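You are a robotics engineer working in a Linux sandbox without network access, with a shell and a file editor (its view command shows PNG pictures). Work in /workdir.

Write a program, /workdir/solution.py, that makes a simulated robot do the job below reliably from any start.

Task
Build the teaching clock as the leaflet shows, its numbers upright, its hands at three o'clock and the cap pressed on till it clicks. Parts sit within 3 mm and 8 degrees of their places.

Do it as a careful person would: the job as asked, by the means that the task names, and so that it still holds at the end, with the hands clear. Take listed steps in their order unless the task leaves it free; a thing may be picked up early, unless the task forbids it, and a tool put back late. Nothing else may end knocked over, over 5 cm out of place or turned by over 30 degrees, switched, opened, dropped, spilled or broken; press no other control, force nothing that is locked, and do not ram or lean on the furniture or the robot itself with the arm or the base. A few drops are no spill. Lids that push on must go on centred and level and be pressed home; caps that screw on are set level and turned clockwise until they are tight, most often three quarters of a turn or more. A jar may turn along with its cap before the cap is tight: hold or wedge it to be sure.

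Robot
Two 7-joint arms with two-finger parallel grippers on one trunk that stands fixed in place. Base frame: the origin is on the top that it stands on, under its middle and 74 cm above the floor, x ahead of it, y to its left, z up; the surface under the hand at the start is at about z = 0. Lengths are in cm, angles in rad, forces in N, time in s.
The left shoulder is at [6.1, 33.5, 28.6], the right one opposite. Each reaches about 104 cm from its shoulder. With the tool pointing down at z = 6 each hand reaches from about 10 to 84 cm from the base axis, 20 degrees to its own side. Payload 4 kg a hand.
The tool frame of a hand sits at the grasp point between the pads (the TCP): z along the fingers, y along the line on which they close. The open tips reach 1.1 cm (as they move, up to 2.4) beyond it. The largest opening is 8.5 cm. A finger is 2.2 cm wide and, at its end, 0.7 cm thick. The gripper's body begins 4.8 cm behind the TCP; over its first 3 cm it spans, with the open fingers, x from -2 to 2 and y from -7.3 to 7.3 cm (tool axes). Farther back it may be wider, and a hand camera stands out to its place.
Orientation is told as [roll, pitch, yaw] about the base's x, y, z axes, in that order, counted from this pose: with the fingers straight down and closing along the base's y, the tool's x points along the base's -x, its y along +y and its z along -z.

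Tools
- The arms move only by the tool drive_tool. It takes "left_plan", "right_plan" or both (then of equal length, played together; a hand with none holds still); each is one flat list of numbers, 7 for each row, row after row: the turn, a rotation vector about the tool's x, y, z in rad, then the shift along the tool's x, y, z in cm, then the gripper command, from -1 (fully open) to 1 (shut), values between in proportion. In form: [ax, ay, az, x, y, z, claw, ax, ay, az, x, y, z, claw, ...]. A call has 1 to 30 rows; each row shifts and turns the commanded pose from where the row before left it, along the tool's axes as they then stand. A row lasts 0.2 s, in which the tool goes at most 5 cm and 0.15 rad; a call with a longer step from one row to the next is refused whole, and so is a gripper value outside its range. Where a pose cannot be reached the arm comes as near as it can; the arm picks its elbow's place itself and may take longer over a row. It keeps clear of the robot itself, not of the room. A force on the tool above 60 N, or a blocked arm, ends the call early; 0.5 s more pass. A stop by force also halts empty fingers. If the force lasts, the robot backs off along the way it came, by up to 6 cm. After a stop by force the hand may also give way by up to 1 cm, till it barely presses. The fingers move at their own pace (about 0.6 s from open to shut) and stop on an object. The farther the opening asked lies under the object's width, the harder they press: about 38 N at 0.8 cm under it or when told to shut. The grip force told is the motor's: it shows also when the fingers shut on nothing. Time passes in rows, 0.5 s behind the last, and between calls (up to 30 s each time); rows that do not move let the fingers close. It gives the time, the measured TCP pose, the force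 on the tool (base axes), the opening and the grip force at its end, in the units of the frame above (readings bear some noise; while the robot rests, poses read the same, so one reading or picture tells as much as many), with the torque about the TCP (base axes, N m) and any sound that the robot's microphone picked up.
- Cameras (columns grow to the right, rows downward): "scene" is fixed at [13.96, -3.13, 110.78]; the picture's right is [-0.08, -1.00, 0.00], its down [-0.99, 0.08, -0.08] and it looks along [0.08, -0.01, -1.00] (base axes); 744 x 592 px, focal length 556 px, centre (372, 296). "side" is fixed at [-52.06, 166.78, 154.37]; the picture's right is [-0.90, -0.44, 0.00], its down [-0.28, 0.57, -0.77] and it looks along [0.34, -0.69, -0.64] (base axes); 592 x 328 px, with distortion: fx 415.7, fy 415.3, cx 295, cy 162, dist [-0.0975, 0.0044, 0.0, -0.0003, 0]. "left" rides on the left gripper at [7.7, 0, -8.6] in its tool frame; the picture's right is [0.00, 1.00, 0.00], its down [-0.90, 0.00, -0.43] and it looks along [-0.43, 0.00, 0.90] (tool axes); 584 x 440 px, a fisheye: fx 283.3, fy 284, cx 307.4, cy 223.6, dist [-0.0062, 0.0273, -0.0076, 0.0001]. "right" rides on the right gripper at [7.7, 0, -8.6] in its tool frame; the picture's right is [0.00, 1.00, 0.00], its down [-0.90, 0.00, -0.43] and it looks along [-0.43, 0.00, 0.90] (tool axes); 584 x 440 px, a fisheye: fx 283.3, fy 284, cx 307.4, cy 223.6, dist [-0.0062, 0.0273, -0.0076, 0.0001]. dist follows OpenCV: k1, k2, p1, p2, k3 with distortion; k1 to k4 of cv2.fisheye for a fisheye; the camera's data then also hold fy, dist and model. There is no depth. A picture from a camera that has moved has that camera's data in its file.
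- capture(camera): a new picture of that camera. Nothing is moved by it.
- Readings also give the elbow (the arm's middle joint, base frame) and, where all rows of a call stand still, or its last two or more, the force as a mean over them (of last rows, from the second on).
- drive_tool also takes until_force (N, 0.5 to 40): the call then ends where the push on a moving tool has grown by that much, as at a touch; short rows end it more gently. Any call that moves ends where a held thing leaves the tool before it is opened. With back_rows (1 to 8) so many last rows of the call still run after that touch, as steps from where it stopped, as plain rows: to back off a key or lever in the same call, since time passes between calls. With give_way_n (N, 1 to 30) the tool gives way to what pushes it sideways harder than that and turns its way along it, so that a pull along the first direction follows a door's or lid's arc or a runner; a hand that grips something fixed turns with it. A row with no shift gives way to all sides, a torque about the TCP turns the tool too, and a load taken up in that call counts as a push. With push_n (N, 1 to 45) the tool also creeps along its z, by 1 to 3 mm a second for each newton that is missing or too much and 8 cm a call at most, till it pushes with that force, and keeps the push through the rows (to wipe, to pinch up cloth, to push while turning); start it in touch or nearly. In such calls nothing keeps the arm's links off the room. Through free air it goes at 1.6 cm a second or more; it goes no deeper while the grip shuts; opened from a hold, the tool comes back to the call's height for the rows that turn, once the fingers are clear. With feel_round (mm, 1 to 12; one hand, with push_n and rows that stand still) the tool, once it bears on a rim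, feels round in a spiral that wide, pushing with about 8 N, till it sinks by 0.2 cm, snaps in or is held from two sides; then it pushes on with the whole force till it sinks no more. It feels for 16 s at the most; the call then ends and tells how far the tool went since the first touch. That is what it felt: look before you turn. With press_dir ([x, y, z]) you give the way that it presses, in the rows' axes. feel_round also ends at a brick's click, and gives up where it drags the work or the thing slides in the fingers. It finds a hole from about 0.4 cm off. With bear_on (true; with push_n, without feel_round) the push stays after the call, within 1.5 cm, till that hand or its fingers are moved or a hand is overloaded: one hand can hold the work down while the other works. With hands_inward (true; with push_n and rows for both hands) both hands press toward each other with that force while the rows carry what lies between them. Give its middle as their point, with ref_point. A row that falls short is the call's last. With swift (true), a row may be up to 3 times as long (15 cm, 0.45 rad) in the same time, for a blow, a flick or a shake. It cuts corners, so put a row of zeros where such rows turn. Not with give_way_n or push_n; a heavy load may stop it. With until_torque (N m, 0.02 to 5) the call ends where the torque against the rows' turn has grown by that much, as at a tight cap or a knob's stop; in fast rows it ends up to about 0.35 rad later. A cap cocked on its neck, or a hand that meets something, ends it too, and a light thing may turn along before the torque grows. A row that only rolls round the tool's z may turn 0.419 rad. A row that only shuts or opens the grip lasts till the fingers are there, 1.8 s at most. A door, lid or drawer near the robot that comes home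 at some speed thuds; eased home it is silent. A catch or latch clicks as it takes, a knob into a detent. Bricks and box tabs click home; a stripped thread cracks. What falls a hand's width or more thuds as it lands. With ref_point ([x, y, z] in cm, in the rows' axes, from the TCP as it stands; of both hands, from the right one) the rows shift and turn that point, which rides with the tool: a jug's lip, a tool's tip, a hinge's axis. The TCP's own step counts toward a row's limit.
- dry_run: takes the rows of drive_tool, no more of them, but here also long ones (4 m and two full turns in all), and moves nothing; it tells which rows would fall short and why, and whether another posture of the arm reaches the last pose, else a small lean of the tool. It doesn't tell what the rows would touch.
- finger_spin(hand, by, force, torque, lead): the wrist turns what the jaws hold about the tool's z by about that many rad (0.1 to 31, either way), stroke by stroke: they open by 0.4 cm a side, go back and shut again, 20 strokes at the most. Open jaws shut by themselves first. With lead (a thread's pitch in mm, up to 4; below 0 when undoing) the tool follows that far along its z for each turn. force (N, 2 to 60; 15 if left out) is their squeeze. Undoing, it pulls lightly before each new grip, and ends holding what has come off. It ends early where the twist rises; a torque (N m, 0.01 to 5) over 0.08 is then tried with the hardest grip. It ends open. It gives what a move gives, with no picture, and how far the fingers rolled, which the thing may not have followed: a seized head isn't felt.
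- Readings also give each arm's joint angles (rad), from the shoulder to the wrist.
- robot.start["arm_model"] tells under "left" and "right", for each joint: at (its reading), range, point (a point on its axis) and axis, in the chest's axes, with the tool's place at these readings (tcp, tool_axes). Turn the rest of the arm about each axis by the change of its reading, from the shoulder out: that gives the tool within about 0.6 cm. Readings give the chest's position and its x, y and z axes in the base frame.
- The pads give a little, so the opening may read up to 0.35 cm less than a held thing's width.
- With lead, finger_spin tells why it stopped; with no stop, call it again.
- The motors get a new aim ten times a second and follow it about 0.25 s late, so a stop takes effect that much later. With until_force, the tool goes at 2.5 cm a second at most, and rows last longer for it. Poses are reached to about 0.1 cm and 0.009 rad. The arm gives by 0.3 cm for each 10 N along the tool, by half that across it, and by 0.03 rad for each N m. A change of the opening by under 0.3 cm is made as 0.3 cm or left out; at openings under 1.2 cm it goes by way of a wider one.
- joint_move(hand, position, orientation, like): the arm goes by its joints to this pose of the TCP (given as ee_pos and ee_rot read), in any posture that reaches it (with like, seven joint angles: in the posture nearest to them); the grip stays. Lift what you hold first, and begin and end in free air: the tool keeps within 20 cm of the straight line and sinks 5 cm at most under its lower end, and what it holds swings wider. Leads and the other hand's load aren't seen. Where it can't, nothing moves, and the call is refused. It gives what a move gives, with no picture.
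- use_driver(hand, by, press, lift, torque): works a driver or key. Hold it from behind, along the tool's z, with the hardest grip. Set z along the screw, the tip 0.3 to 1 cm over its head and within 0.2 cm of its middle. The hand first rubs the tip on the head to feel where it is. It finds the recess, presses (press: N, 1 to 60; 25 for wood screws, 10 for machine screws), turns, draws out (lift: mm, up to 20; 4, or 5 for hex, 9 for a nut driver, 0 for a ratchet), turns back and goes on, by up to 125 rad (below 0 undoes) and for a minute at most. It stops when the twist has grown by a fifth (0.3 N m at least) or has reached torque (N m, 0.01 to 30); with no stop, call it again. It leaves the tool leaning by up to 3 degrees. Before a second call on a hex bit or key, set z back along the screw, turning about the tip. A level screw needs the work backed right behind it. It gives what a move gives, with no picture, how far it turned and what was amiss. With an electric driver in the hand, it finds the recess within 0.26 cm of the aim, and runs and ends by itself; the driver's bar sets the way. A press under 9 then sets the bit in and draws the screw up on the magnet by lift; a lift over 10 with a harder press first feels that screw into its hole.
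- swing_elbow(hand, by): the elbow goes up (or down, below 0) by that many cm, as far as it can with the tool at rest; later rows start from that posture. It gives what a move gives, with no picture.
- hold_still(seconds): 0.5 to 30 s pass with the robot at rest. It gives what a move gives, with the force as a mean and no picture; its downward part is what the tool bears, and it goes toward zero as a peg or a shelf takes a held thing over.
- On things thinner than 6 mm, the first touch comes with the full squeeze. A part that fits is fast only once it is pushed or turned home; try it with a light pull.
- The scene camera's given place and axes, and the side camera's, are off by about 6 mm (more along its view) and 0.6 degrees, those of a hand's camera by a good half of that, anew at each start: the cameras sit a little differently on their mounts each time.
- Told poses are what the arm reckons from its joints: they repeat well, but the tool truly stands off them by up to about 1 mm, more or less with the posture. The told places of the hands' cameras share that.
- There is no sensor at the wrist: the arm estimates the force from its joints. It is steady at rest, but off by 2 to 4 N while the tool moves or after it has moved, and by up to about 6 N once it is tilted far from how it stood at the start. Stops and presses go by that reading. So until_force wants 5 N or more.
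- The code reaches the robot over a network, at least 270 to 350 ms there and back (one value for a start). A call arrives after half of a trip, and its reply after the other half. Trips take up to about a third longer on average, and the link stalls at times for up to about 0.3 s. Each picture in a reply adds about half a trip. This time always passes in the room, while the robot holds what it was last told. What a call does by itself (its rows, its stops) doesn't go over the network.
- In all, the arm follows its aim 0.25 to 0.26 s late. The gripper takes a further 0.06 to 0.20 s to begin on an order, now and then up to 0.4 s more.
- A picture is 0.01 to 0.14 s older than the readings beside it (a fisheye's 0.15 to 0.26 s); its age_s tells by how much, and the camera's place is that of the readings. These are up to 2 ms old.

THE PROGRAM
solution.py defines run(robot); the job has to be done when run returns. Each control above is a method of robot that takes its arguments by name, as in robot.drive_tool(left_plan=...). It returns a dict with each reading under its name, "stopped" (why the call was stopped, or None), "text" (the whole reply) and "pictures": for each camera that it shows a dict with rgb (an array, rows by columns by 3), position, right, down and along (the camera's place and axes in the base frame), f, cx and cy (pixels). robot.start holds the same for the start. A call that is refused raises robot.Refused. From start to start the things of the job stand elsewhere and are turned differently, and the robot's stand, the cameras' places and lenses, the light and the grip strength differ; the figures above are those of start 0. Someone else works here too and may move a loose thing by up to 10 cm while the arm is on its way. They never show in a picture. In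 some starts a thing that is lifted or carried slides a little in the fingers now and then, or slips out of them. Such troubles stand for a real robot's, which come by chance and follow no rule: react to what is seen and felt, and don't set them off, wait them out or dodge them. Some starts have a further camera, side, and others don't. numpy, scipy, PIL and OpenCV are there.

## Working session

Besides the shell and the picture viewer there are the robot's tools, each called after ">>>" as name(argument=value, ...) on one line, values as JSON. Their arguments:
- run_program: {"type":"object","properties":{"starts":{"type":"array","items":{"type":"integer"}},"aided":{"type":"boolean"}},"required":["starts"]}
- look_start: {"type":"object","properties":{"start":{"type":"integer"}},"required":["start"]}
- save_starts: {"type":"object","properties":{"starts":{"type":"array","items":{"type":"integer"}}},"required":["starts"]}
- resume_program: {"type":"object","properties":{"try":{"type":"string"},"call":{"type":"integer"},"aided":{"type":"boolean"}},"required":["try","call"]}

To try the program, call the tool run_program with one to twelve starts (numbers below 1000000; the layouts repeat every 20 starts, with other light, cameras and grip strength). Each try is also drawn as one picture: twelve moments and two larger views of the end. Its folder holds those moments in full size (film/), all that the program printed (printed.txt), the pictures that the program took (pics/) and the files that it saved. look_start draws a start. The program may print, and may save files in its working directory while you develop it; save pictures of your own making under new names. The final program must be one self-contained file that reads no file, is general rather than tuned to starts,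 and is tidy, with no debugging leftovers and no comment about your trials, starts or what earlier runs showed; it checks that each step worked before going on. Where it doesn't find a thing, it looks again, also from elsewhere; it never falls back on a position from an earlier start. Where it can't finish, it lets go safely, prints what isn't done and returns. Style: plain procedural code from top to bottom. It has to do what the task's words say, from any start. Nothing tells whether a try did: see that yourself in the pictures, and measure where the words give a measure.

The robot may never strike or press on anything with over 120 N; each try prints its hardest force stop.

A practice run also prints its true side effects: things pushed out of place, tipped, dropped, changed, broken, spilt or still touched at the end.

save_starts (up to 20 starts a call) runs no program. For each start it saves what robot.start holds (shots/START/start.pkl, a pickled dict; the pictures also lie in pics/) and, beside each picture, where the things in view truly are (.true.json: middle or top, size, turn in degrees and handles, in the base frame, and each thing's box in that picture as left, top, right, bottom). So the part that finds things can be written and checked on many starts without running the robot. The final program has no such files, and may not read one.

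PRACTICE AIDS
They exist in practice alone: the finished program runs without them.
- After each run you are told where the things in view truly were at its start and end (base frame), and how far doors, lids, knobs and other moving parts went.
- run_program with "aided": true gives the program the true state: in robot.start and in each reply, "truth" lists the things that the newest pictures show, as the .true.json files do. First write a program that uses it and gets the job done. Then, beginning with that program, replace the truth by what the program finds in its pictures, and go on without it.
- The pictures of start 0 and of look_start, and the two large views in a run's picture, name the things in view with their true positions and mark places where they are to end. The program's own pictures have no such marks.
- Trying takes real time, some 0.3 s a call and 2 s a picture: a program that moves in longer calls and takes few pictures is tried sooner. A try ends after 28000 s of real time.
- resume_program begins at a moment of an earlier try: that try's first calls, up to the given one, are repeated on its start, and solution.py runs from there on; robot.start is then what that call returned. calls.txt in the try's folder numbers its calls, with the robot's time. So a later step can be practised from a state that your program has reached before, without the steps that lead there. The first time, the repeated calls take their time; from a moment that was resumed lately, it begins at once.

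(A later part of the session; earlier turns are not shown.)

```bash
cd /workdir; cat dev/s2_vision.py
```

```text
# ---------------------------------------------------------------- pictures

def make_view(picture, mount=np.eye(4), gains=1.0):
    """A picture with its camera's pose; mount corrects that pose and gains the colour cast."""
    told = np.eye(4)
    told[:3, :3] = Rotation.from_matrix(
        np.array([picture["right"], picture["down"], picture["along"]]).T).as_matrix()
    told[:3, 3] = picture["position"]
    raw = cv2.GaussianBlur(np.asarray(picture["rgb"], np.float32) / 255, (0, 0), 0.7)
    burnt = np.clip((raw.min(2, keepdims=True) - 0.85) / 0.15, 0, 1)
    return dict(image=(raw * (burnt + (1 - burnt) * gains)).astype(np.float32), told=told, T=told @ mount,
                focal=np.array([picture["f"], picture.get("fy", picture["f"])]),
                centre=np.array([picture["cx"], picture["cy"]]), dist=picture.get("dist", [0, 0]),
                fisheye=picture.get("model") == "fisheye", free=np.ones(raw.shape[:2], np.float32))


def project(view, points, T=None):
    local = carry(inv(view["T"] if T is None else T), points)
    radius = norm(local[..., :2], axis=-1) + 1e-9
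    angle = np.arctan2(radius, local[..., 2])
    r = np.minimum(angle, 1.6) if view["fisheye"] else np.tan(np.minimum(angle, 1.0))
    terms = view["dist"][:4 if view["fisheye"] else 2]
    r = r * (1 + sum(k * r ** (2 * i + 2) for i, k in enumerate(terms)))
    return view["centre"] + view["focal"] * local[..., :2] * (r / radius)[..., None]


def sample(image, pixels):
    pixels = pixels.astype(np.float32)
    return cv2.remap(image, pixels[..., 0], pixels[..., 1], cv2.INTER_LINEAR)


def plan_view(view, T, half, scale):
    """The plane z = 0 of T seen from above: its grid (rows y, columns x), colours and unhidden cells."""
    ticks = np.arange(-round(half * scale), round(half * scale) + 1) / scale
    grid = np.stack(np.meshgrid(ticks, ticks), -1)
    pixels = project(view, carry(T, lifted(grid, 0.0)))
    return grid, sample(view["image"], pixels), sample(view["free"], pixels)


def likeness(part, colours):
    """From 0 to 1: how well these colours match the part's paint."""
    hue, saturation, value = np.moveaxis(cv2.cvtColor(colours, cv2.COLOR_RGB2HSV), -1, 0)
    if part["hue"] is None:
        return np.clip((0.62 - value) / 0.2, 0, 1) * np.clip((0.42 - saturation) / 0.12, 0, 1)
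    width = 13 if 20 < part["hue"] < 60 else 17 if part["hue"] < 20 else 32
    off = np.degrees(wrap(np.radians(hue - part["hue"]))) / width
    return (np.exp(-off ** 4) * np.clip(saturation / part["saturation"] * 4 - 3, 0, 1)
            * np.clip(value / 0.1, 0, 1))


def edge_field(colours):
    """Edge directions as complex numbers of twice the angle, near 1 in size at any clear edge."""
    tones = np.sqrt(colours + 0.02)
    tones = tones + 1.5 * (tones - tones.mean(2, keepdims=True))
    slope = cv2.Sobel(tones, -1, 1, 0) + 1j * cv2.Sobel(tones, -1, 0, 1)
    return (slope ** 2).sum(2) / ((np.abs(slope) ** 2).sum(2) + 0.03)


def match_outline(field, scale, cells, points, normals, yaws):
    """Scores an outline at the cells (column, row) for each yaw; gives the best score and yaw per cell."""
    pad = int(norm(points, axis=1).max() * scale) + 2
    field = np.pad(field, pad).astype(np.complex64)
    width = field.shape[1]
    origins = (cells + pad) @ [1, width]
    scores = []
    for yaw in yaws:
        spin = np.exp(1j * yaw)
        offsets = np.round(points @ [1, 1j] * spin * scale)
        expected = np.conj((normals @ [1, 1j] * spin) ** 2).astype(np.complex64)
        found = field.ravel()[origins[:, None] + (offsets.real + offsets.imag * width).astype(int)]
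        scores.append((found * expected).real.mean(1))
    return np.max(scores, 0), yaws[np.argmax(scores, 0)]


def cross_sections(view, points, tangents, outward, reach):
    """Colours across model edges in half pixels. Gives pixels, picture normals, offsets and colours."""
    pixels = project(view, points)
    normals = unit(project(view, points + 0.02 * tangents) - pixels)[:, ::-1] * [1, -1]
    normals *= np.sign(((project(view, points + 0.02 * outward) - pixels) * normals).sum(1))[:, None]
    steps = int(2 * reach) + 5
    offsets = np.arange(-steps, steps + 1) / 2
    spots = pixels[:, None] + normals[:, None] * offsets[:, None]
    free = sample(view["free"], spots)[:, steps - 4:steps + 5].min(1) > 0.5
    return pixels, normals, offsets, sample(view["image"], spots), free


def contrast(colours):
    """The strength of the change of colour along each cross section."""
    return norm(np.gradient(colours + 1.5 * (colours - colours.mean(2, keepdims=True)), axis=1), axis=2)


def peaks(response, offsets, reach):
    """The offset and height of each row's best peak within reach, nearer ones preferred."""
    left, middle, right = response[:, :-2], response[:, 1:-1], response[:, 2:]
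    s = offsets[1:-1]
    merit = middle * (middle >= left) * (middle > right) * (abs(s) <= reach) * np.exp(-(s / reach) ** 2)
    rows, k = np.arange(len(merit)), merit.argmax(1)
    a, b, c = left[rows, k], middle[rows, k], right[rows, k]
    return s[k] + np.clip((a - c) / (a - 2 * b + c - 1e-9), -1, 1) / 4, b * (merit[rows, k] > 0)


def edge_errors(view, edges, T, camera=None):
    """Weighted distances in pixels between model points at pose T and the edges found for them."""
    shift = project(view, carry(T, edges["points"]), camera) - edges["pixels"]
    return (shift * edges["normals"]).sum(1) * edges["weights"]


def pixels_per_cm(view, point):
    return view["focal"][0] / norm(point - view["T"][:3, 3])


def masked(view, placed):
    """The view with these parts, given with their poses, marked as hiding what is behind them."""
    free = view["free"].copy()
    for part, T in placed:
        for z in np.linspace(0, part["height"], 6):
            loop = [np.round(project(view, carry(T, lifted(part["outline"], z)))).astype(np.int32)]
            cv2.fillPoly(free, loop, 0)
            cv2.polylines(free, loop, True, 0, 3)
    return dict(view, free=free)


# ---------------------------------------------------------------- seeing the face

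def search_face(view, centre, half, yaws):
    """The face's rough pose and its score, from its two rims and then its pockets."""
    scale = 4
    grid, colours, _ = plan_view(view, flat(*centre, FACE_TOP), half + FACE_RADIUS, scale)
    value = cv2.blur(colours.min(2), (7 * scale, 7 * scale))
    cells = np.argwhere((abs(grid).max(2) <= half) & (value > 0.25))[:, ::-1]
    if not len(cells):
        return None, 0.0
    field = edge_field(colours)
    rims = along([polygon(90, r, r) for r in (DIAL_RADIUS, FACE_RADIUS)], 1.0)
    scores, _ = match_outline(field, scale, cells, *rims, np.zeros(1))
    best = cells[scores.argmax()]
    pockets = along([b["outline"] * 1.03 + b["seat"][:2, 3] for b in BLOCKS], 0.4)
    near = cells[abs(cells - best).max(1) <= 2]
    fits, yaws = match_outline(field, scale, near, *pockets, yaws)
    x, y = grid[best[1], best[0]] + centre
    return flat(x, y, 0, yaws[fits.argmax()]), scores.max()


def face_edges(view, face, reach):
    """Finds the dial's rim and ticks and the face's outer rim within reach (cm) of their expected places."""
    rim, minutes, hours = polygon(120, 1, 1, 1.5), polygon(60, 1, 1), polygon(12, 1, 1)
    ticks = np.vstack([hours * 6.8, hours * 7.1, hours * 7.4] + [minutes * 7.3, minutes * 7.45] * (reach < 0.3))
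    outer = rim[rim @ carry(inv(face), view["T"][:3, 3])[:2] < FACE_RADIUS]
    points = np.vstack([lifted(rim * DIAL_RADIUS, FACE_TOP), lifted(ticks, FACE_TOP),
                        lifted(outer * (FACE_RADIUS - BEVEL / 2), FACE_TOP - BEVEL / 2)])
    kind = np.repeat([0, 1, 2], [len(rim), len(ticks), len(outer)])
    across = lifted(np.vstack([rim, unit(ticks)[:, ::-1] * [-1, 1], outer]), 0.0) @ face[:3, :3].T
    reach = max(reach * pixels_per_cm(view, face[:3, 3]), 1.5)
    pixels, normals, offsets, colours, free = cross_sections(
        view, carry(face, points), np.cross(across, face[:3, 2]), across, reach)
    light = colours.mean(2)
    pale = colours[..., 2] - 0.5 * colours[..., 0]
    blueness = colours[..., 2] / (colours[..., 0] + 0.01)
    white_to_wood = np.clip(np.roll(blueness, 4, 1) - np.roll(blueness, -4, 1), 0, 0.1) * 10
    white_to_wood *= np.minimum(np.roll(blueness, 4, 1) > 0.7, np.roll(light, -4, 1) > 0.4 * light)
    sides = np.minimum(np.roll(light, 4, 1), np.roll(light, -4, 1)) + 0.01
    response = np.choose(kind[:, None], [-np.gradient(pale, axis=1) / (light + 0.05) * white_to_wood * 3,
                                         (1 - light / sides) * (blueness > 0.7) * (sides > 0.15),
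                                         contrast(colours) / (light + 0.3)])
    offset, height = peaks(response, offsets, reach)
    weights = np.clip(height / 0.12, 0, 1) * (height > 0.04) * np.where(kind == 2, 0.6, 1.0)
    return dict(points=points[free], normals=normals[free], weights=weights[free],
                pixels=(pixels + normals * offset[:, None])[free])


def fit_face(view, face, play=0.1):
    """Fits the face's pose to its edges; play is the doubt about that pose, in cm.

    Gives the pose, or None if too few edges agree with it, and the edges that do.
    """
    start, x = face, np.zeros(6)
    stiffness = 0.3 / (play * np.array([5, 5, 1, 0.04, 0.04, 0.05]))
    for reach in (min(0.1 + 4 * play, 1.0), 0.4, 0.25, 0.15):
        edges = face_edges(view, face, reach)
        x = least_squares(lambda x: np.r_[edge_errors(view, edges, start @ pose(x[:3], x[3:])), x * stiffness],
                          x, loss="cauchy", f_scale=0.3 + reach * 2, x_scale=[1, 1, 1, 0.1, 0.1, 0.1]).x
        face = start @ pose(x[:3], x[3:])
    close = abs(edge_errors(view, edges, face)) < 0.7 * edges["weights"]
    agreed = close.sum() >= max(20, 0.35 * len(close))
    return face if agreed else None, {key: value[close] for key, value in edges.items()}


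def calibrate(views, face):
    """The camera's offset on its mount, the face's pose, and by how many cm the views of the dial disagree."""
    seen = [(view, fit_face(view, face, play=0.5)[1]) for view in views]

    def errors(x):
        mount, moved = pose(x[:3], x[3:6]), face @ flat(*x[6:10])
        rows = [x[:3], x[3:6] * 50, x[8:9] * 5]
        for (view, edges), slack in zip(seen, x[10:].reshape(-1, 6)):
            rows += [edge_errors(view, edges, moved, view["told"] @ mount @ pose(slack[:3], slack[3:])),
                     slack[:3] * 10, slack[3:] * 250]
        return np.concatenate(rows)

    x = least_squares(errors, np.zeros(10 + 6 * len(seen)), x_scale="jac").x
    return pose(x[:3], x[3:6]), face @ flat(*x[6:10]), norm(x[10:].reshape(-1, 6)[:, :3], axis=1).max()


def white_gains(views, face):
    """Colour gains that make the dial's white neutral."""
    spots = carry(face, lifted(np.stack([polygon(60, r, r) for r in (2.5, 3.5, 4.3, 6.3)]), FACE_TOP))
    colours = np.vstack([sample(v["image"], project(v, spots)).reshape(-1, 3) for v in views])
    white = colours[(colours.max(1) < 0.96) & (colours.min(1) > np.maximum(0.35, 0.65 * colours.max(1)))]
    if len(white) < 20:
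        return 1.0
    tint = np.median(white / white.mean(1, keepdims=True), 0)
    return tint ** -0.7


# ---------------------------------------------------------------- seeing the parts

SILHOUETTE, CREASE, MARK = range(3)


def search_part(view, part, centre, half, floor, count=3):
    """Likely poses of an upright part that stands at the height floor, best first, with their scores."""
    scale = 8
    size = norm(part["outline"], axis=1).max()
    grid, colours, free = plan_view(view, flat(*centre, floor + part["height"]), half + size, scale)
    kernel = cv2.circle(np.zeros((19, 19), np.float32), (9, 9), 7, 1.0, 2)
    paint = np.minimum(cv2.filter2D(likeness(part, colours) * free, -1, kernel / kernel.sum()), 0.6)
    field = cv2.GaussianBlur((edge_field(colours) * free).astype(np.complex64).view(np.float32)
                             .reshape(*free.shape, 2), (0, 0), 0.6) @ [1, 1j]
    if part["ink"]:  # glare can bleach the paint, but the number still shows as a knot of edges
        interest = (paint + 0.2) * (cv2.blur(abs(field), (13, 13)) - abs(cv2.blur(field.real, (13, 13))))
    else:
        interest = paint * (paint > 0.25) * cv2.blur(abs(field), (4 * scale, 4 * scale))
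    interest *= abs(grid).max(2) <= half
    cells = np.argwhere(interest > max(np.sort(interest, None)[-5000:][0], 0))[:, ::-1]
    if not len(cells):
        return []
    yaws = np.linspace(0, 2 * np.pi, 1 if part["kind"] == "round" else int(size * 28), endpoint=False)
    scores, yaws = match_outline(field, scale, cells, *along([part["outline"]] + part["marks"], size / 9), yaws)
    scores *= 0.7 + 0.5 * paint[cells[:, 1], cells[:, 0]]
    found = []
    while len(found) < count and scores.max() > 0.25:
        k = scores.argmax()
        found.append((flat(*(grid[cells[k, 1], cells[k, 0]] + centre), floor, yaws[k]), scores[k]))
        scores[norm(cells - cells[k], axis=1) < 1.5 * scale] = 0
    return found


def visible_edges(part, eye, spacing):
    """The edges that an eye sees, in the part's frame: rows of point, tangent, outward direction and kind."""
    top = part["height"]
    rim, out = along([part["outline"]], spacing)
    rays = unit(eye - lifted(rim, top))
    facing = (rays[:, :2] * out).sum(1)
    side_seen, groups = facing > 0.2, []

    def add(points, tangents, outward, kind):
        groups.append(np.column_stack([points, np.broadcast_to(tangents, points.shape), outward,
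                                       np.broadcast_to(kind, len(points))]))

    for z, up, bevel, marks in ((top, 1, part["shoulder"], part["marks"]), (0, -1, BEVEL, part["bore"])):
        end_seen = (eye[2] - z) * up > 0
        crease = side_seen & end_seen
        slope = np.where(crease, 0, np.arctan2(abs(facing), abs(rays[:, 2])))
        points = lifted(rim - out * bevel * (1 - np.cos(slope))[:, None], z - up * bevel * (1 - np.sin(slope)))
        shown = (side_seen != end_seen) | crease & (part["ink"] != 0)
        add(points[shown], lifted(out[:, ::-1] * [-1, 1], 0.0)[shown], lifted(out, up * 0.5)[shown],
            np.where(crease, CREASE, SILHOUETTE)[shown])
        if abs(rays[0, 2]) > 0.25 and end_seen:
            points, normals = along(marks, spacing * 0.67)
            add(lifted(points, z - up * BEVEL / 2 * (not part["ink"])), lifted(normals[:, ::-1] * [-1, 1], 0.0),
                lifted(normals, 0.0), MARK)
    if abs(rays[0, 2]) < 0.8:
        bearings = np.angle((eye[:2] - part["outline"]) @ [1, 1j] / (eye[:2] @ [1, 1j]))
        heights = np.arange(BEVEL, top - part["shoulder"], spacing)
        for k, way in ((bearings.argmin(), 1), (bearings.argmax(), -1)):
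            add(lifted(np.tile(part["outline"][k], (len(heights), 1)), heights), (0, 0, 1),
                np.tile(way * np.cross((0, 0, 1), rays[0]), (len(heights), 1)), SILHOUETTE)
    rows = np.vstack(groups)
    return rows[:, :3], rows[:, 3:6], rows[:, 6:9], rows[:, 9]


def part_edges(view, part, T, reach, sunk=0.0):
    """Finds the part's edges within reach (cm) of their expected places. Its lowest sunk cm are hidden."""
    points, tangents, outward, kind = visible_edges(part, carry(inv(T), view["T"][:3, 3]), 0.12)
    reach = max(reach * pixels_per_cm(view, T[:3, 3]), 1.5)
    pixels, normals, offsets, colours, free = cross_sections(
        view, carry(T, points), tangents @ T[:3, :3].T, outward @ T[:3, :3].T, reach)
    response, paint = contrast(colours), likeness(part, colours)
    inside, outside = np.roll(paint, 4, 1), np.roll(paint, -4, 1)
    response[kind == SILHOUETTE] *= (np.minimum(0.35 + 2 * inside, 1) * (1 - 0.7 * outside))[kind == SILHOUETTE]
    inked = (kind == MARK) & (part["ink"] != 0)
    response[inked] = -2 * np.gradient(colours.min(2) if part["ink"] > 0 else -colours.max(2), axis=1)[inked]
    offset, height = peaks(response, offsets, reach)
    shown = free & (points[:, 2] >= sunk)
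    weights = np.clip(height / 0.03 - 0.3, 0, 1) * np.where(inked | (kind == SILHOUETTE), 1.0, 0.5)
    return dict(points=points[shown], normals=normals[shown], weights=weights[shown], is_mark=kind[shown] == MARK,
                pixels=(pixels + normals * offset[:, None])[shown])


def fit_part(views, part, start, doubt, sunk=0.0):
    """Fits a part's pose to its edges in some views; doubt is that of start along and about the part's axes.

    Gives the pose and the shares of the outline and of the marks that were found there.
    """
    T, x = start, np.zeros(8)
    stiffness = 1.0 / np.r_[doubt[:5], 0.001 if part["kind"] == "round" else doubt[5], 0.3, 0.1]
    for reach in (0.4, 0.25, 0.15, 0.1):
        edges = [part_edges(view, part, T, reach, sunk) for view in views]
        weights, is_mark = (np.concatenate([found[key] for found in edges]) for key in ("weights", "is_mark"))
        if min(len(found["points"]) for found in edges) < 20:
            return start, 0.0, 0.0

        def errors(x):
            moved, bloom = start @ pose(x[:3], x[3:6]), np.where(is_mark, x[6], x[7]) * weights
            return np.concatenate([edge_errors(view, found, moved) for view, found in zip(views, edges)]) + bloom

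        for _ in range(3):
            now = errors(x)
            trust = 1 / np.sqrt(1 + (now / (0.1 + 4 * reach)) ** 2)
            slopes = np.stack([errors(x + step) - now for step in np.eye(8) * 1e-4], 1) / 1e-4
            x = x - np.linalg.lstsq(np.vstack([slopes * trust[:, None], np.diag(stiffness)]),
                                    np.r_[now * trust, x * stiffness], rcond=None)[0]
        T = start @ pose(x[:3], x[3:6])
    hit = (weights > 0.1) & (abs(errors(x)) < weights)
    shares = [hit[kind].mean() if kind.any() else 0.5 for kind in (~is_mark, is_mark)]
    return T, shares[0], shares[1]


def number_match(view, part, T):
    """Correlation of the block's top with its number as printed, whatever shadows lie on it."""
    scale = 30
    grid, colours, free = plan_view(view, T @ flat(0, 0, part["height"]), 1.1, scale)
    drawn, top = np.zeros((2, *grid.shape[:2]), np.float32)
    for canvas, loops in ((drawn, part["marks"]), (top, [part["outline"] * 0.8])):
        corners = [np.round((loop - grid[0, 0]) * scale * 16).astype(np.int32) for loop in loops]
        cv2.fillPoly(canvas, corners, 1.0, shift=4)
    top *= free > 0.5
    if (drawn * top).sum() < 0.6 * drawn.sum():
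        return 0.0
    drawn = cv2.GaussianBlur(drawn, (0, 0), max(1.0, scale / pixels_per_cm(view, T[:3, 3])))
    ink = np.log(colours.min(2) + 0.1) if part["ink"] > 0 else -np.log(colours.max(2) + 0.1)
    ink = cv2.morphologyEx(ink, cv2.MORPH_TOPHAT, cv2.getStructuringElement(cv2.MORPH_ELLIPSE, (17, 17)))
    strokes = [(image - cv2.GaussianBlur(image * top, (0, 0), 8) / (cv2.GaussianBlur(top, (0, 0), 8) + 1e-6))[top > 0]
               for image in (drawn, ink)]
    return float(unit(strokes[0]) @ unit(strokes[1]))


def top_colours(view, part, T):
    spots = carry(T, lifted(along([part["outline"] * 0.75], 0.1)[0], part["height"]))
    return sample(view["image"], project(view, spots)[None])


def measure_part(view, part, T):
    """Refines a rough pose of an upright part.

    Gives the pose, how sure it is of the part and its turn, and how sure of the outline alone, from 0 to 1.
    """
    doubt = (1, 1, 0.15, 0.003, 0.003, 0.3)
    T, rim, _ = fit_part([view], part, T, doubt)
    colours = top_colours(view, part, T)
    if not part["ink"]:
        return T, min(rim + 0.1, likeness(part, colours).mean() + 0.4), rim
    hue, saturation, _ = cv2.cvtColor(np.median(colours, 1, keepdims=True), cv2.COLOR_RGB2HSV)[0, 0]
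    if saturation > 0.25 and abs(wrap(np.radians(hue - part["hue"]))) > 0.55:
        return T, 0.0, 0.0
    turned = [T @ flat(0, 0, 0, 2 * np.pi * k / part["turns"]) for k in range(part["turns"])]
    turned.sort(key=lambda option: -number_match(view, part, option))
    fits = [fit_part([view], part, option, doubt) for option in turned[:2]]
    match, best, best_rim = max(((number_match(view, part, f[0]), f[0], f[1]) for f in fits), key=lambda f: f[0])
    return (best, min(best_rim + 0.3, match), best_rim) if match > 0.75 else (T, 0.0, rim)


# ---------------------------------------------------------------- seeing a part that has fallen

def stray_paint(view, part, centre, half):
    """The middles of patches of the part's colour near centre, clear and near ones first."""
    grid, colours, free = plan_view(view, flat(*centre, FACE_TOP), half, 4)
    paint = likeness(part, colours) * free
    patches = cv2.blur(paint, (9, 9)) - cv2.blur(paint, (29, 29))
    tops = (patches > 0.2) & (patches == cv2.dilate(patches, np.ones((21, 21))))
    return grid[tops][np.argsort(0.015 * norm(grid[tops], axis=1) - patches[tops])] + centre


def solid_edges(part):
    """Points on all edges of a part, the edges' directions, and the normals of the two faces at each."""
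    outline, top, up = part["outline"], part["height"], np.array([0, 0, 1.0])
    rim, out = along([outline], 0.5)
    sides = lifted(unit(np.roll(outline, -1, 0) - outline)[:, ::-1] * [1, -1], 0.0)
    groups = [(lifted(rim - out * bevel / 3, z - way * bevel / 3), np.cross(up, lifted(out, 0.0)), lifted(out, 0.0), way * up)
              for z, way, bevel in ((top, 1, part["shoulder"]), (0, -1, BEVEL))]
    groups += [(lifted(outline, z), up, sides, np.roll(sides, 1, 0)) for z in np.arange(0.3, top - part["shoulder"], 0.6)]
    return np.concatenate([np.stack(np.broadcast_arrays(*group)) for group in groups], 1)


def silhouette_scores(view, maps, edges, turns, places):
    """How well the silhouettes of many poses of a part lie on edges, with its paint inside and not outside."""
    points, tangents, first, second = edges
    eyes = np.einsum("nji,nj->ni", turns, view["T"][:3, 3] - places)
    n, k = np.nonzero((eyes @ first.T > (points * first).sum(1)) != (eyes @ second.T > (points * second).sum(1)))
    rays = unit(eyes[n] - points[k])
    outward = np.cross(tangents[k], rays)
    outward *= np.sign((outward * (first + second)[k]).sum(1))[:, None]
    length = norm(outward, axis=1)
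    inner, outer = (project(view, np.einsum("nij,nj->ni", turns[n], points[k] + by * unit(outward)) + places[n])
                    for by in (-0.25, 0.25))
    inside, on, outside = (maps[tuple(np.clip(np.round(p[:, ::-1]), 0, np.array(maps.shape[:2]) - 1).astype(int).T)]
                           for p in (inner, (inner + outer) / 2, outer))
    across = (unit(outer - inner) @ [1, 1j]) ** 2
    merit = on[:, 0] * across.real + on[:, 1] * across.imag + inside[:, 2] - 0.5 * outside[:, 2]
    return np.bincount(n, merit * length, len(places)) / (np.bincount(n, length, len(places)) + 1e-9)


def search_fallen(views, part, spot):
    """Likely poses of a part that lies any way up near a spot, by a random search that narrows down."""
    random, edges, count = np.random.default_rng(0), solid_edges(part), 6000
    layers = []
    for view in views:
        field = edge_field(view["image"])
        layers.append(np.dstack([field.real, field.imag, likeness(part, view["image"])]).astype(np.float32)
                      * view["free"][..., None])
    cells = np.stack(np.mgrid[-3:3.1:0.25, -3:3.1:0.25, 0.5:7:0.25], -1).reshape(625, -1, 3) + (*spot, 0)
    votes = sum(sample(cv2.GaussianBlur(layer[..., 2], (0, 0), 0.8 * pixels_per_cm(view, cells[312, 6])), project(view, cells))
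                for view, layer in zip(views, layers))
    middle = np.array([0, 0, part["height"] / 2])
    turns = Rotation.from_quat(random.normal(size=(count, 4)))
    centres = np.tile(cells.reshape(-1, 3)[votes.argmax()], (count, 1))
    for spread, kept in ((0.3, 600), (0.25, 300), (0.18, 150), (0.12, 100), (0.08, 60), (0.05, 40)):
        centres += random.normal(0, spread, centres.shape)
        turns = Rotation.from_rotvec(random.normal(0, spread * 0.6, centres.shape)) * turns
        places = centres - turns.apply(middle)
        scores = sum(silhouette_scores(view, cv2.GaussianBlur(layer, (0, 0), 10 * spread), edges, turns.as_matrix(), places)
                     for view, layer in zip(views, layers))
        best = np.argsort(-scores)[:kept]
        found = [pose(places[k], turns[k].as_rotvec()) for k in best[:40]]
        turns, centres = turns[np.resize(best, count // 2)], centres[np.resize(best, count // 2)]
    return found


def measure_fallen(views, part, spot):
    """The pose of a part that lies any way up near a spot, and how sure it is of that, from 0 to 1."""
    distinct, fits = [], []
    for T in search_fallen(views, part, spot):
        if len(distinct) < 3 and all(abs(T[:3, 2] @ other[:3, 2]) < 0.95 for other in distinct):
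            distinct.append(T)
    mirrors = np.radians(np.arange(0, 180, 90))
    for T in distinct:
        for flip in [np.eye(4)] + [pose((0, 0, part["height"]), (np.pi * np.cos(a), np.pi * np.sin(a), 0)) for a in mirrors]:
            for k in range(part["turns"]):
                fits.append(fit_part(views, part, T @ flip @ flat(0, 0, 0, 2 * np.pi * k / part["turns"]), (0.5,) * 3 + (0.2,) * 3))
    T, rim, marks = max(fits, key=lambda fit: fit[1] + 0.4 * fit[2])
    return T, rim
```

```bash
cd /workdir; cat dev/s3_arm.py
```

```text
# ---------------------------------------------------------------- the arms

FULL_GAP, PAD_HALF_WIDTH, TRAVEL_HEIGHT = 8.5, 1.1, 14.0
CAMERA = np.array([7.7, 0.0, -8.6])
DOWN = pose(turn=(0, np.pi, 0))
SWIVELS = np.radians([40, 30, 50, 20, 60, 10])


def tool_pose(at, yaw, pitch):
    """Fingers down, then leaning by pitch about their closing line, the wrist away from the camera."""
    return flat(*at, yaw) @ pose(turn=(0, pitch, 0)) @ DOWN


def raised(T, by):
    return flat(0, 0, by) @ T


def between(start, goal, share):
    T = start @ pose(turn=turn_of(inv(start) @ goal) * share)
    T[:3, 3] += (goal[:3, 3] - start[:3, 3]) * share
    return T


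def tip_reach(gap):
    """How far the finger tips stand beyond the TCP; they swing on an arc."""
    return np.sqrt(5.715 ** 2 - (gap / 2 - 0.49) ** 2) - 3.2


def gripper_boxes(gap):
    """Low and high corners of boxes around pads, linkage, body and camera, in the tool frame."""
    half, tip = gap / 2, tip_reach(gap)
    finger = np.array([[(-1.1, half, tip - 1.9), (1.1, half + 0.8, tip)],
                       [(-1.1, half, tip - 3.9), (1.1, half + 1.2, tip - 1.9)],
                       [(-2.0, min(half, 1.2), -7.8), (2.0, half + 3.1, tip - 3.9)]])
    rest = [[(-3.2, -4.3, -9), (3.2, 4.3, -5.5)], [(-4.6, -4.6, -32), (4.6, 4.6, -9)], [(4, -2.5, -12), (10, 2.5, -7)]]
    return np.vstack([finger, np.sort(finger * [1, -1, 1], 1), rest])


def clearance(T, gap, spheres):
    """The least distance from the gripper at pose T to spheres (x, y, z, radius)."""
    boxes = gripper_boxes(gap)
    local = carry(inv(T), spheres[:, :3])[:, None]
    outside = np.maximum(np.maximum(boxes[:, 0] - local, local - boxes[:, 1]), 0)
    return (norm(outside, axis=2).min(1) - spheres[:, 3]).min(initial=np.inf)


def make_arm(start, name):
    """Reads an arm's build from its model by turning every joint back to zero."""
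    told, chest = start["arm_model"][name], np.array(start["chest axes"]).T
    points = np.array(told["point"] + [told["tcp"]]) @ chest.T + start["chest position"]
    axes, tool = np.array(told["axis"]) @ chest.T, chest @ np.array(told["tool_axes"]).T
    for j, angle in enumerate(told["at"]):
        back = Rotation.from_rotvec(-angle * unit(axes[j])).as_matrix()
        points[j + 1:] = (points[j + 1:] - points[j]) @ back.T + points[j]
        axes[j + 1:] = axes[j + 1:] @ back.T
        tool = back @ tool
    return dict(name=name, side=np.sign(points[0, 1]), shoulder=np.r_[points[0, :2], points[1, 2]],
                lengths=np.diff(points[[1, 3, 5, 7], 2]), tool=tool, limits=np.array(told["range"]),
                signs=np.where(abs(axes[:, 2]) > 0.5, np.sign(axes[:, 2]), 1),
                aim=None, gap=FULL_GAP, mount=np.eye(4), gains=1.0, parked=False)


def zyz_angles(R):
    return np.stack([np.arctan2(R[:, 1, 2], R[:, 0, 2]), np.arccos(np.clip(R[:, 2, 2], -1, 1)),
                     np.arctan2(R[:, 2, 1], -R[:, 2, 0])], 1)


def postures(arm, T):
    """Joint angles for a tool pose, one row for each outward swivel of the elbow."""
    upper, fore, hand = arm["lengths"]
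    span = T[:3, 3] - hand * T[:3, 2] - arm["shoulder"]
    length, ahead = norm(span), unit(span)
    up = unit(np.array([0, 0, 1]) - ahead * ahead[2])
    out = np.outer(np.cos(SWIVELS), up) + np.outer(np.sin(SWIVELS), np.cross(up, ahead)) * arm["side"]
    cosine = np.clip((upper ** 2 + length ** 2 - fore ** 2) / (2 * upper * length), -0.9999, 0.9999)
    u = cosine * ahead + np.sqrt(1 - cosine ** 2) * out
    f = unit(span - upper * u)
    hinge = unit(np.cross(u, f))
    wrist = np.stack([np.cross(hinge, f), hinge, f], 1) @ T[:3, :3] @ arm["tool"].T
    return arm["signs"] * np.column_stack([zyz_angles(np.stack([np.cross(hinge, u), hinge, u], 2)),
                                           np.arccos((u * f).sum(1)), zyz_angles(wrist)])


def best_posture(arm, path):
    """The swivel that takes the arm along these poses best, and its leeway to the joint limits."""
    joints = np.array([postures(arm, T) for T in path])
    room = np.minimum(joints - arm["limits"][:, 0], arm["limits"][:, 1] - joints) * [1, 1, 1, 4, 1, 2, 1]
    leeway = np.minimum(room.min((0, 2)), 0.35)
    leeway[abs(np.diff(joints, axis=0)).max((0, 2), initial=0) > 2.5] = -1
    swivel = np.argmax(leeway - 0.02 * np.arange(len(SWIVELS)))
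    return swivel, leeway[swivel]


def limbs(arm, joints):
    """The tool's pose at these joint angles, and points along the forearm."""
    angles = joints * arm["signs"]
    upper = Rotation.from_euler("ZYZ", angles[:3]).as_matrix()
    fore = upper @ Rotation.from_rotvec((0, angles[3], 0)).as_matrix()
    hand = fore @ Rotation.from_euler("ZYZ", angles[4:]).as_matrix()
    elbow, wrist, tip = arm["shoulder"] + np.cumsum(arm["lengths"][:, None] * np.array([upper, fore, hand])[:, :, 2], 0)
    return pose(tip, Rotation.from_matrix(hand @ arm["tool"]).as_rotvec()), np.linspace(elbow, wrist, 8)


def reading(job, arm, key):
    return np.array(job["reply"][f"{arm['name']}_{key}"], float)


def twist(job, arm, T, swivel):
    """How far the last joint has to roll to get to this pose."""
    return abs(postures(arm, T)[swivel, 6] - reading(job, arm, "joint angles")[6])


def tcp(job, arm):
    turn = Rotation.from_euler("xyz", reading(job, arm, "ee_rot")).as_rotvec()
    return pose(reading(job, arm, "ee_pos"), turn) @ DOWN


def aim_of(job, arm):
    """The commanded pose, from which the next rows count."""
    return tcp(job, arm) if arm["aim"] is None else arm["aim"]


def rows_along(start, path, gap, step):
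    rows = []
    for goal in path:
        turn, shift = turn_of(inv(start) @ goal), goal[:3, 3] - start[:3, 3]
        count = int(max(norm(shift), norm(turn) * 30) / step) + 1
        rows += [[*turn / count, *shift / count @ between(start, goal, k / count)[:3, :3], 1 - 2 * gap / FULL_GAP]
                 for k in range(count)]
        start = goal
    return np.array(rows)


def arrived(job, arm, goal):
    """Notes what the last call heard and where the next one starts from; tells whether it got to goal."""
    reply, off = job["reply"], inv(goal) @ tcp(job, arm)
    good = not reply["stopped"] and norm(off[:3, 3]) < 0.5 and norm(turn_of(off)) < 0.04
    pressing = not reply["stopped"] and norm(reading(job, arm, "wrist_force")) > 6
    arm["aim"], arm["parked"] = goal if pressing or good and norm(off[:3, 3]) < 0.25 else None, False
    job["sounds"] += str(reply.get("heard", ""))
    return good


def drive(job, arm, path, step=4.0, **options):
    """Moves the tool along straight lines, step cm a row. Tells whether it got to the last pose."""
    rows = rows_along(aim_of(job, arm), path, arm["gap"], step)
    for first in range(0, len(rows), 30):
        plan = {f"{arm['name']}_plan": rows[first:first + 30].ravel().tolist()}
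        job["reply"] = job["robot"].drive_tool(**plan, **options)
        if job["reply"]["stopped"]:
            break
    return arrived(job, arm, path[-1])


def feel_in(job, arm, force):
    """Feels round for the opening under the held part and pushes the part down into it."""
    here = aim_of(job, arm)
    drive(job, arm, [here] * 3, push_n=force, feel_round=3, press_dir=(-here[2, :3]).tolist())
    arm["aim"] = None


def in_reach(job, arm, path):
    rows = rows_along(aim_of(job, arm), path, arm["gap"], 12.0)
    return "fall short" not in job["robot"].dry_run(**{f"{arm['name']}_plan": rows.ravel().tolist()})["text"]


def set_gap(job, arm, gap):
    """Opens or shuts the fingers and gives the opening that they come to."""
    arm["gap"] = min(gap, FULL_GAP)
    drive(job, arm, [aim_of(job, arm)])
    return float(reading(job, arm, "finger_gap"))


def rise(job, arm, height):
    here = aim_of(job, arm)
    if here[2, 3] < height - 0.5:
        drive(job, arm, [raised(here, height - here[2, 3])])


def swing_risk(job, arm, *stops):
    """How far gripper or forearm intrude on the room's margins while the joints go straight from stop to stop."""
    behind, margins = backdrop(job), [0]
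    for joints in np.linspace(stops[:-1], stops[1:], 12)[2:-1].reshape(-1, 7):
        T, forearm = limbs(arm, joints)
        margins += [T[2, 3] - 9, clearance(T, arm["gap"], behind) + 1,
                    norm(forearm[:, None] - behind[:, :3], axis=2).min(initial=np.inf) - 6.5]
    return -min(margins)


def swing(job, arm, T, joints):
    """Goes to a pose by the joints, and backs off if something is in the way. Tells whether it got there."""
    start = tcp(job, arm)
    try:
        job["reply"] = job["robot"].joint_move(
            hand=arm["name"], position=T[:3, 3].tolist(), like=joints.tolist(),
            orientation=Rotation.from_matrix((T @ DOWN)[:3, :3]).as_euler("xyz").tolist())
    except job["robot"].Refused:
        return False
    if arrived(job, arm, T):
        return True
    if job["reply"]["stopped"]:
        drive(job, arm, [pose(5 * unit(start[:3, 3] - tcp(job, arm)[:3, 3])) @ raised(tcp(job, arm), 3)])
    return False


def travel(job, arm, goal, swivel):
    """Goes up, across (round a corner if need be) and down to a pose in free air. Tells whether it got there."""
    rise(job, arm, TRAVEL_HEIGHT)
    above = raised(goal, max(TRAVEL_HEIGHT - goal[2, 3], 0))
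    now, end = reading(job, arm, "joint angles"), np.clip(postures(arm, above)[swivel], *arm["limits"].T)
    if swing_risk(job, arm, now, end) > 0:
        halfway = between(tcp(job, arm), above, 0.5)
        corners = np.vstack([postures(arm, pose((back, 0, 3)) @ halfway) for back in (0, -8)])
        corner = min(np.clip(corners, *arm["limits"].T), key=lambda corner: swing_risk(job, arm, now, corner, end))
        if swing_risk(job, arm, now, corner, end) > 0.9 or not swing(job, arm, limbs(arm, corner)[0], corner):
            return False
    settled = above[2, 3] == goal[2, 3] and abs(reading(job, arm, "finger_gap") - arm["gap"]) < 0.3
    return swing(job, arm, above, end) and (settled or drive(job, arm, [goal]))


def draw_in(job, arm):
    """Brings a hand straight back from where it starts, which is too near the leaflet for a swing."""
    x, _, z = tcp(job, arm)[:3, 3]
    drive(job, arm, [pose((min(30 - x, 0), 0, max(33 - z, 0))) @ tcp(job, arm)])


def park(job, arm):
    if not arm["parked"]:
        spot = tool_pose((30, 50 * arm["side"], 20), 0.7 * arm["side"], 0.3)
        arm["parked"] = travel(job, arm, spot, 0)


def take_turn(job, arm):
    """Gets the other arm out of the way."""
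    for other in job["arms"]:
        if other is not arm:
            park(job, other)


def look(job, arm):
    """A view from a hand's camera, in which the gripper is marked as hiding what is behind it."""
    picture = job["robot"].capture(camera=arm["name"])["pictures"][arm["name"]]
    view = make_view(picture, arm["mount"], arm["gains"])
    edges = np.array([c for c in np.ndindex(5, 5, 5) if sum(i % 4 > 0 for i in c) < 2]) / 4
    covered = np.zeros((7, *view["free"].shape), np.uint8)
    for canvas, (low, high) in zip(covered, gripper_boxes(reading(job, arm, "finger_gap"))):
        pixels = project(view, carry(tcp(job, arm), low - 0.03 + edges * (high - low + 0.06)))
        cv2.fillConvexPoly(canvas, cv2.convexHull(np.round(pixels).astype(np.int32)), 1)
    dark = cv2.dilate(np.uint8((view["image"].max(2) < 0.3) & (np.ptp(view["image"], axis=2) < 0.08)), None, iterations=2)
    rows, columns = np.indices(dark.shape)
    beyond_lens = np.hypot(columns - view["centre"][0], rows - view["centre"][1]) > 1.05 * view["focal"][0]
    view["free"][covered[[0, 1, 3, 4]].any(0) | covered.any(0) & (dark > 0) | beyond_lens] = 0
    return view


# ---------------------------------------------------------------- choosing a grip

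def spheres_at(points, radius):
    points = np.reshape(points, (-1, 3))
    return np.column_stack([points, np.full(len(points), radius)])


def backdrop(job):
    """The leaflet and the wall behind it, which stand behind the face's first place, as spheres with a margin."""
    leaflet = [(x, 16 + 0.566 * z, z) for x in np.arange(-22, 22.1, 1.1) for z in np.r_[0:8, 8:28:2]]
    wall = [(x, 33, z) for x in range(-90, 91, 4) for z in range(0, 48, 4)]
    return spheres_at(carry(job["backdrop"], np.array(leaflet + wall)) if "backdrop" in job else [], 2.0)


def surroundings(job, arm):
    """The robot's posts, the parked arm and the backdrop, as spheres with a margin."""
    posts = [(*other["shoulder"][:2], z) for other in job["arms"] for z in range(0, 34, 3)]
    mast = [(-2, 0, z) for z in range(0, 45, 3)]
    parked = np.linspace((30, -50 * arm["side"], 22), (37, -56 * arm["side"], 48), 6)
    return np.vstack([spheres_at(posts, 7.0), spheres_at(mast, 6.0), spheres_at(parked, 11.0), backdrop(job)])


def other_parts(job, part):
    return [(other, job["poses"][other["name"]]) for other in KIT if other is not part and other["name"] in job["poses"]]


def things_around(job, part):
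    """Points on the pin and on all parts but this one."""
    pin = carry(job["face"], np.array([(x, y, z) for x, y in polygon(6, 0.4, 0.4) for z in (3, 4, 5, PIN_TOP)]))
    return spheres_at(np.vstack([pin] + [hull(other, T) for other, T in other_parts(job, part)]), 0.0)


def headroom(job, T, gap):
    """How far the gripper at pose T stays above the face and the table."""
    boxes = gripper_boxes(gap)
    corners = carry(T, np.vstack([np.where(ends, boxes[:, 1], boxes[:, 0]) for ends in np.ndindex(2, 2, 2)]))
    over_face = norm(corners[:, :2] - job["face"][:2, 3], axis=1) < FACE_RADIUS + 0.2
    return (corners[:, 2] - FACE_TOP * over_face).min()


def on_pin(job, part, T):
    return part["kind"] != "block" and norm(T[:2, 3] - job["face"][:2, 3]) < 0.5 and tilt_of(T) < 0.1


def route(job, part, start, goal):
    """The part's poses on its way: just high enough to clear what lies between, or round the pin."""
    poses = [between(start, goal, share) for share in np.linspace(0, 1, 5)]
    if on_pin(job, part, start) and on_pin(job, part, goal):
        return poses
    things, line = things_around(job, part), np.linspace(start[:2, 3], goal[:2, 3], 40)
    near = norm(things[:, None, :2] - line, axis=2).min(1) < norm(part["outline"], axis=1).max() + 1.5
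    height = max(things[near, 2].max(initial=0), underside(part, start) + 1.5, goal[2, 3], FACE_TOP + 0.7) + 0.8
    return [raised(T, height - underside(part, T)) for T in poses]


def grips_on(job, part):
    """The ways to hold an upright part: the tool's pose in the part's frame, and by how much it may stop short."""
    grips = []
    for arm in job["arms"]:
        for index, pinch in enumerate(part["pinches"]):
            (x, y, _), middle = pinch["closing"], pinch["patch"].mean(0)[:2]
            for pitch in np.round(np.arange(-0.45, 1.21, 0.15), 2):
                offset, side = 0.7 * np.sin(pitch), (part["name"], arm["name"], index)
                height = part["grip_height"] + (PAD_HALF_WIDTH - abs(offset)) * abs(np.sin(pitch))
                tips = tool_pose((*middle, height), np.arctan2(-x, y), pitch)
                dislike = 3 * abs(pitch - (0.3 if part["kind"] == "block" else 0.15)) + (pitch < -0.1) + pinch["cost"]
                grips.append(dict(arm=arm, grip=tips @ pose((offset, 0, -tip_reach(pinch["width"]))), width=pinch["width"],
                                  spare=0.15 + 0.2 * part["height"], dislike=dislike, side=side, way=(*side, pitch)))
    return grips


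def grips_on_fallen(job, part, T):
    """The ways to hold a part that lies any way up or in a tight place: by its sides or ends, deep or shallow."""
    ends = [dict(closing=np.array([0, 0, way]), patch=lifted(part["outline"], part["height"] / 2),
                 width=part["height"], cost=0.3) for way in (1, -1)]
    by_a_tray, grips = norm(T[:2, 3] - job["face"][:2, 3]) > FACE_RADIUS, []
    for index, pinch in enumerate(part["pinches"] + ends):
        closing, patch = T[:3, :3] @ pinch["closing"], carry(T, pinch["patch"])
        down, centred = unit(closing * closing[2] - (0, 0, 1)), pose(patch.mean(0))
        centred[:3, :3] = np.column_stack([np.cross(closing, down), closing, down])
        for pitch in (-0.5, -0.25, 0, 0.25, 0.5, 0.8) if abs(closing[2]) < 0.55 else ():
            leaning = centred @ pose(turn=(0, pitch, 0))
            for depth in (0.6, 0.2, -0.2, -0.6):
                overlap = depth - carry(inv(leaning), patch)[:, 2].min()
                tips = leaning @ pose((0.5 * T[:3, 2] @ leaning[:3, 0], 0, depth))
                below_rim = by_a_tray and tips[2, 3] - PAD_HALF_WIDTH * abs(tips[2, 0]) < TRAY_RIM
                for arm in job["arms"] if overlap > 0.55 else ():
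                    side = (part["name"], arm["name"], index)
                    grips.append(dict(arm=arm, grip=inv(T) @ tips @ pose((0, 0, -tip_reach(pinch["width"]))),
                                      width=pinch["width"], spare=min(overlap - 0.35, 0.35), side=side,
                                      dislike=pinch["cost"] + 2 * max(1.1 - overlap, 0) + below_rim, way=(*side, pitch, depth)))
    return grips


def plan_moves(job, part, start, goal, grips):
    """Those grips that take a part from start to goal, as plans, the best first."""
    path = [start, *route(job, part, start, goal), goal]
    things = things_around(job, part)
    near = [things[(norm(things[:, :2] - T[:2, 3], axis=1) < 18) & (things[:, 2] > underside(part, T) + 0.05)] for T in path]
    rooms = {arm["name"]: surroundings(job, arm) for arm in job["arms"]}
    plans = []
    for grip in grips:
        arm, width, tools = grip["arm"], grip["width"], [T @ grip["grip"] for T in path]
        slope, lean = abs(tools[0][2, 1]), np.pi - tilt_of(tools[0])
        if job["failures"][grip["way"]] or slope > 0.55 or lean > 1.25:
            continue
        swivel, leeway = best_posture(arm, tools)
        if leeway < 0.08:
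            continue
        low = min(headroom(job, T, width + 0.5) for T in tools)
        bumps = sum(clearance(tools[0], width + 1.0, spheres_at(bump, 0.4)) < 0 for bump in job["bumps"])
        if low < 0.15 - grip["spare"] or bumps >= 2:
            continue
        free = min(clearance(T, width, points) for T, points in zip(tools, near))
        room = min(clearance(T, width + 1.0, rooms[arm["name"]]) for T in tools) if free > 0.28 else -2
        if room < -0.8:
            continue
        setbacks = job["failures"][grip["side"]] + 1.5 * bumps
        cost = (grip["dislike"] + setbacks + 4 * slope + lean - 2 * min(low, 0) - 4 * min(room - 0.3, 0) - 3 * leeway
                - 2 * min(free, 1.0) + 0.08 * twist(job, arm, tools[0], swivel) + 0.03 * norm(start[:3, 3] - arm["shoulder"]))
        tight = setbacks > 0.95 or room < 0 or headroom(job, tools[0], width + 1.4) < low - 0.5
        plans.append(dict(grip, start=start, goal=goal, swivel=swivel, cost=cost,
                          opening=width + np.clip(2 * free - 0.6, 0.5, 0.6 if tight else 1.4)))
    return sorted(plans, key=lambda plan: plan["cost"])


def seat_for(job, part, start):
    """The part's pose in the clock; a round part keeps the turn that it has."""
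    seat = job["face"] @ part["seat"]
    return flat(*seat[:3, 3], heading(start)) if part["kind"] == "round" else seat


def rest_poses(job, part, start, tipped):
    """Free places on the dial for a part that is tipped like this, first those that suit its next move."""
    seats = [hull(hand, job["face"] @ hand["seat"]) for hand in (HOUR, MINUTE) if hand["seat"][2, 3] < part["seat"][2, 3]]
    taken = cKDTree(np.vstack([things_around(job, part)[:, :3], *seats])[:, :2])
    spots = carry(job["face"], lifted(polygon(8, 5, 5), FACE_TOP))
    if tilt_of(tipped) < 0.8:
        liked = yaw_of(seat_for(job, part, start)) - heading(tipped)
    else:  # its top toward the robot
        liked = np.pi - np.arctan2(tipped[1, 2], tipped[0, 2])
    for turn in np.radians([0, 45, -45, 90, -90, 135, -135, 180]):
        turned = flat(0, 0, 0, liked + turn) @ tipped
        points = hull(part, turned)
        foot = np.r_[(points.min(0) + points.max(0))[:2] / 2, points[:, 2].min()]
        for spot in sorted(spots, key=lambda spot: norm(spot - start[:3, 3])):
            T, covered = pose(spot - foot) @ turned, (points + spot - foot)[:, :2]
            if (norm(covered - job["face"][:2, 3], axis=1).max() < DIAL_RADIUS + 0.6 and taken.query(covered)[0].min() > 0.8
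                    and norm(T[:3, 3] - start[:3, 3]) + 5 * norm(turn_of(inv(start) @ T)) > 3):
                yield T


def ways_to_tip(job, start, grip):
    """How a grip can put a part down, with costs: upright or tilted so that it falls upright, on its side, or as it is."""
    tilts = [(0, 0), (0.3, 0.5), (0.55, 1.0)] + [(np.pi / 2, 0.5), (1.9, 1.0)] * bool(tilt_of(start) > 2.1)
    toward_hand = unit((0.05 * grip[:3, 0] - grip[:3, 2]) * [1, 1, 0])
    ways = [(raising(toward_hand * np.sin(tilt) + (0, 0, np.cos(tilt))), cost) for tilt, cost in tilts]
    on_dial = norm(start[:2, 3] - job["face"][:2, 3]) < DIAL_RADIUS
    return ways[:1] if tilt_of(start) < 0.1 else ways + [(pose(-start[:3, 3]) @ start, 6 if on_dial else 3)]


def plan_rest(job, part):
    """A plan that puts the part down on the dial, more upright than it is if that can be done; or None."""
    start, options, plans = job["poses"][part["name"]], [], []
    grips = grips_on_fallen(job, part, start) + (grips_on(job, part) if tilt_of(start) < 0.8 else [])
    for grip in plan_moves(job, part, start, start, grips):
        for tipped, cost in ways_to_tip(job, start, grip["grip"]):
            tool = pose((*job["face"][:2, 3], FACE_TOP - underside(part, tipped))) @ tipped @ grip["grip"]
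            lean, gap = np.pi - tilt_of(tool), max(0.15 - headroom(job, tool, grip["width"] + 0.8), 0)
            finger_below = abs(tool[2, 1])
            if lean < 1.2 and gap < 0.6 - 0.4 * finger_below:
                options.append((grip["cost"], cost + lean + 2 * gap + 1.5 * finger_below, gap, grip, tipped))
    options.sort(key=lambda option: option[0] + option[1])
    for _, cost, gap, grip, tipped in options[:8] + options[8::len(options) // 40 + 1]:
        for rest in rest_poses(job, part, start, tipped):
            if best_posture(grip["arm"], [start @ grip["grip"], rest @ grip["grip"]])[1] > 0.08:
                found = plan_moves(job, part, start, raised(rest, gap), [grip])
                if found:
                    plans.append(dict(found[0], cost=found[0]["cost"] + cost))
                    break
        if len(plans) == 5:
            break
    return min(plans, key=lambda plan: plan["cost"], default=None)
```

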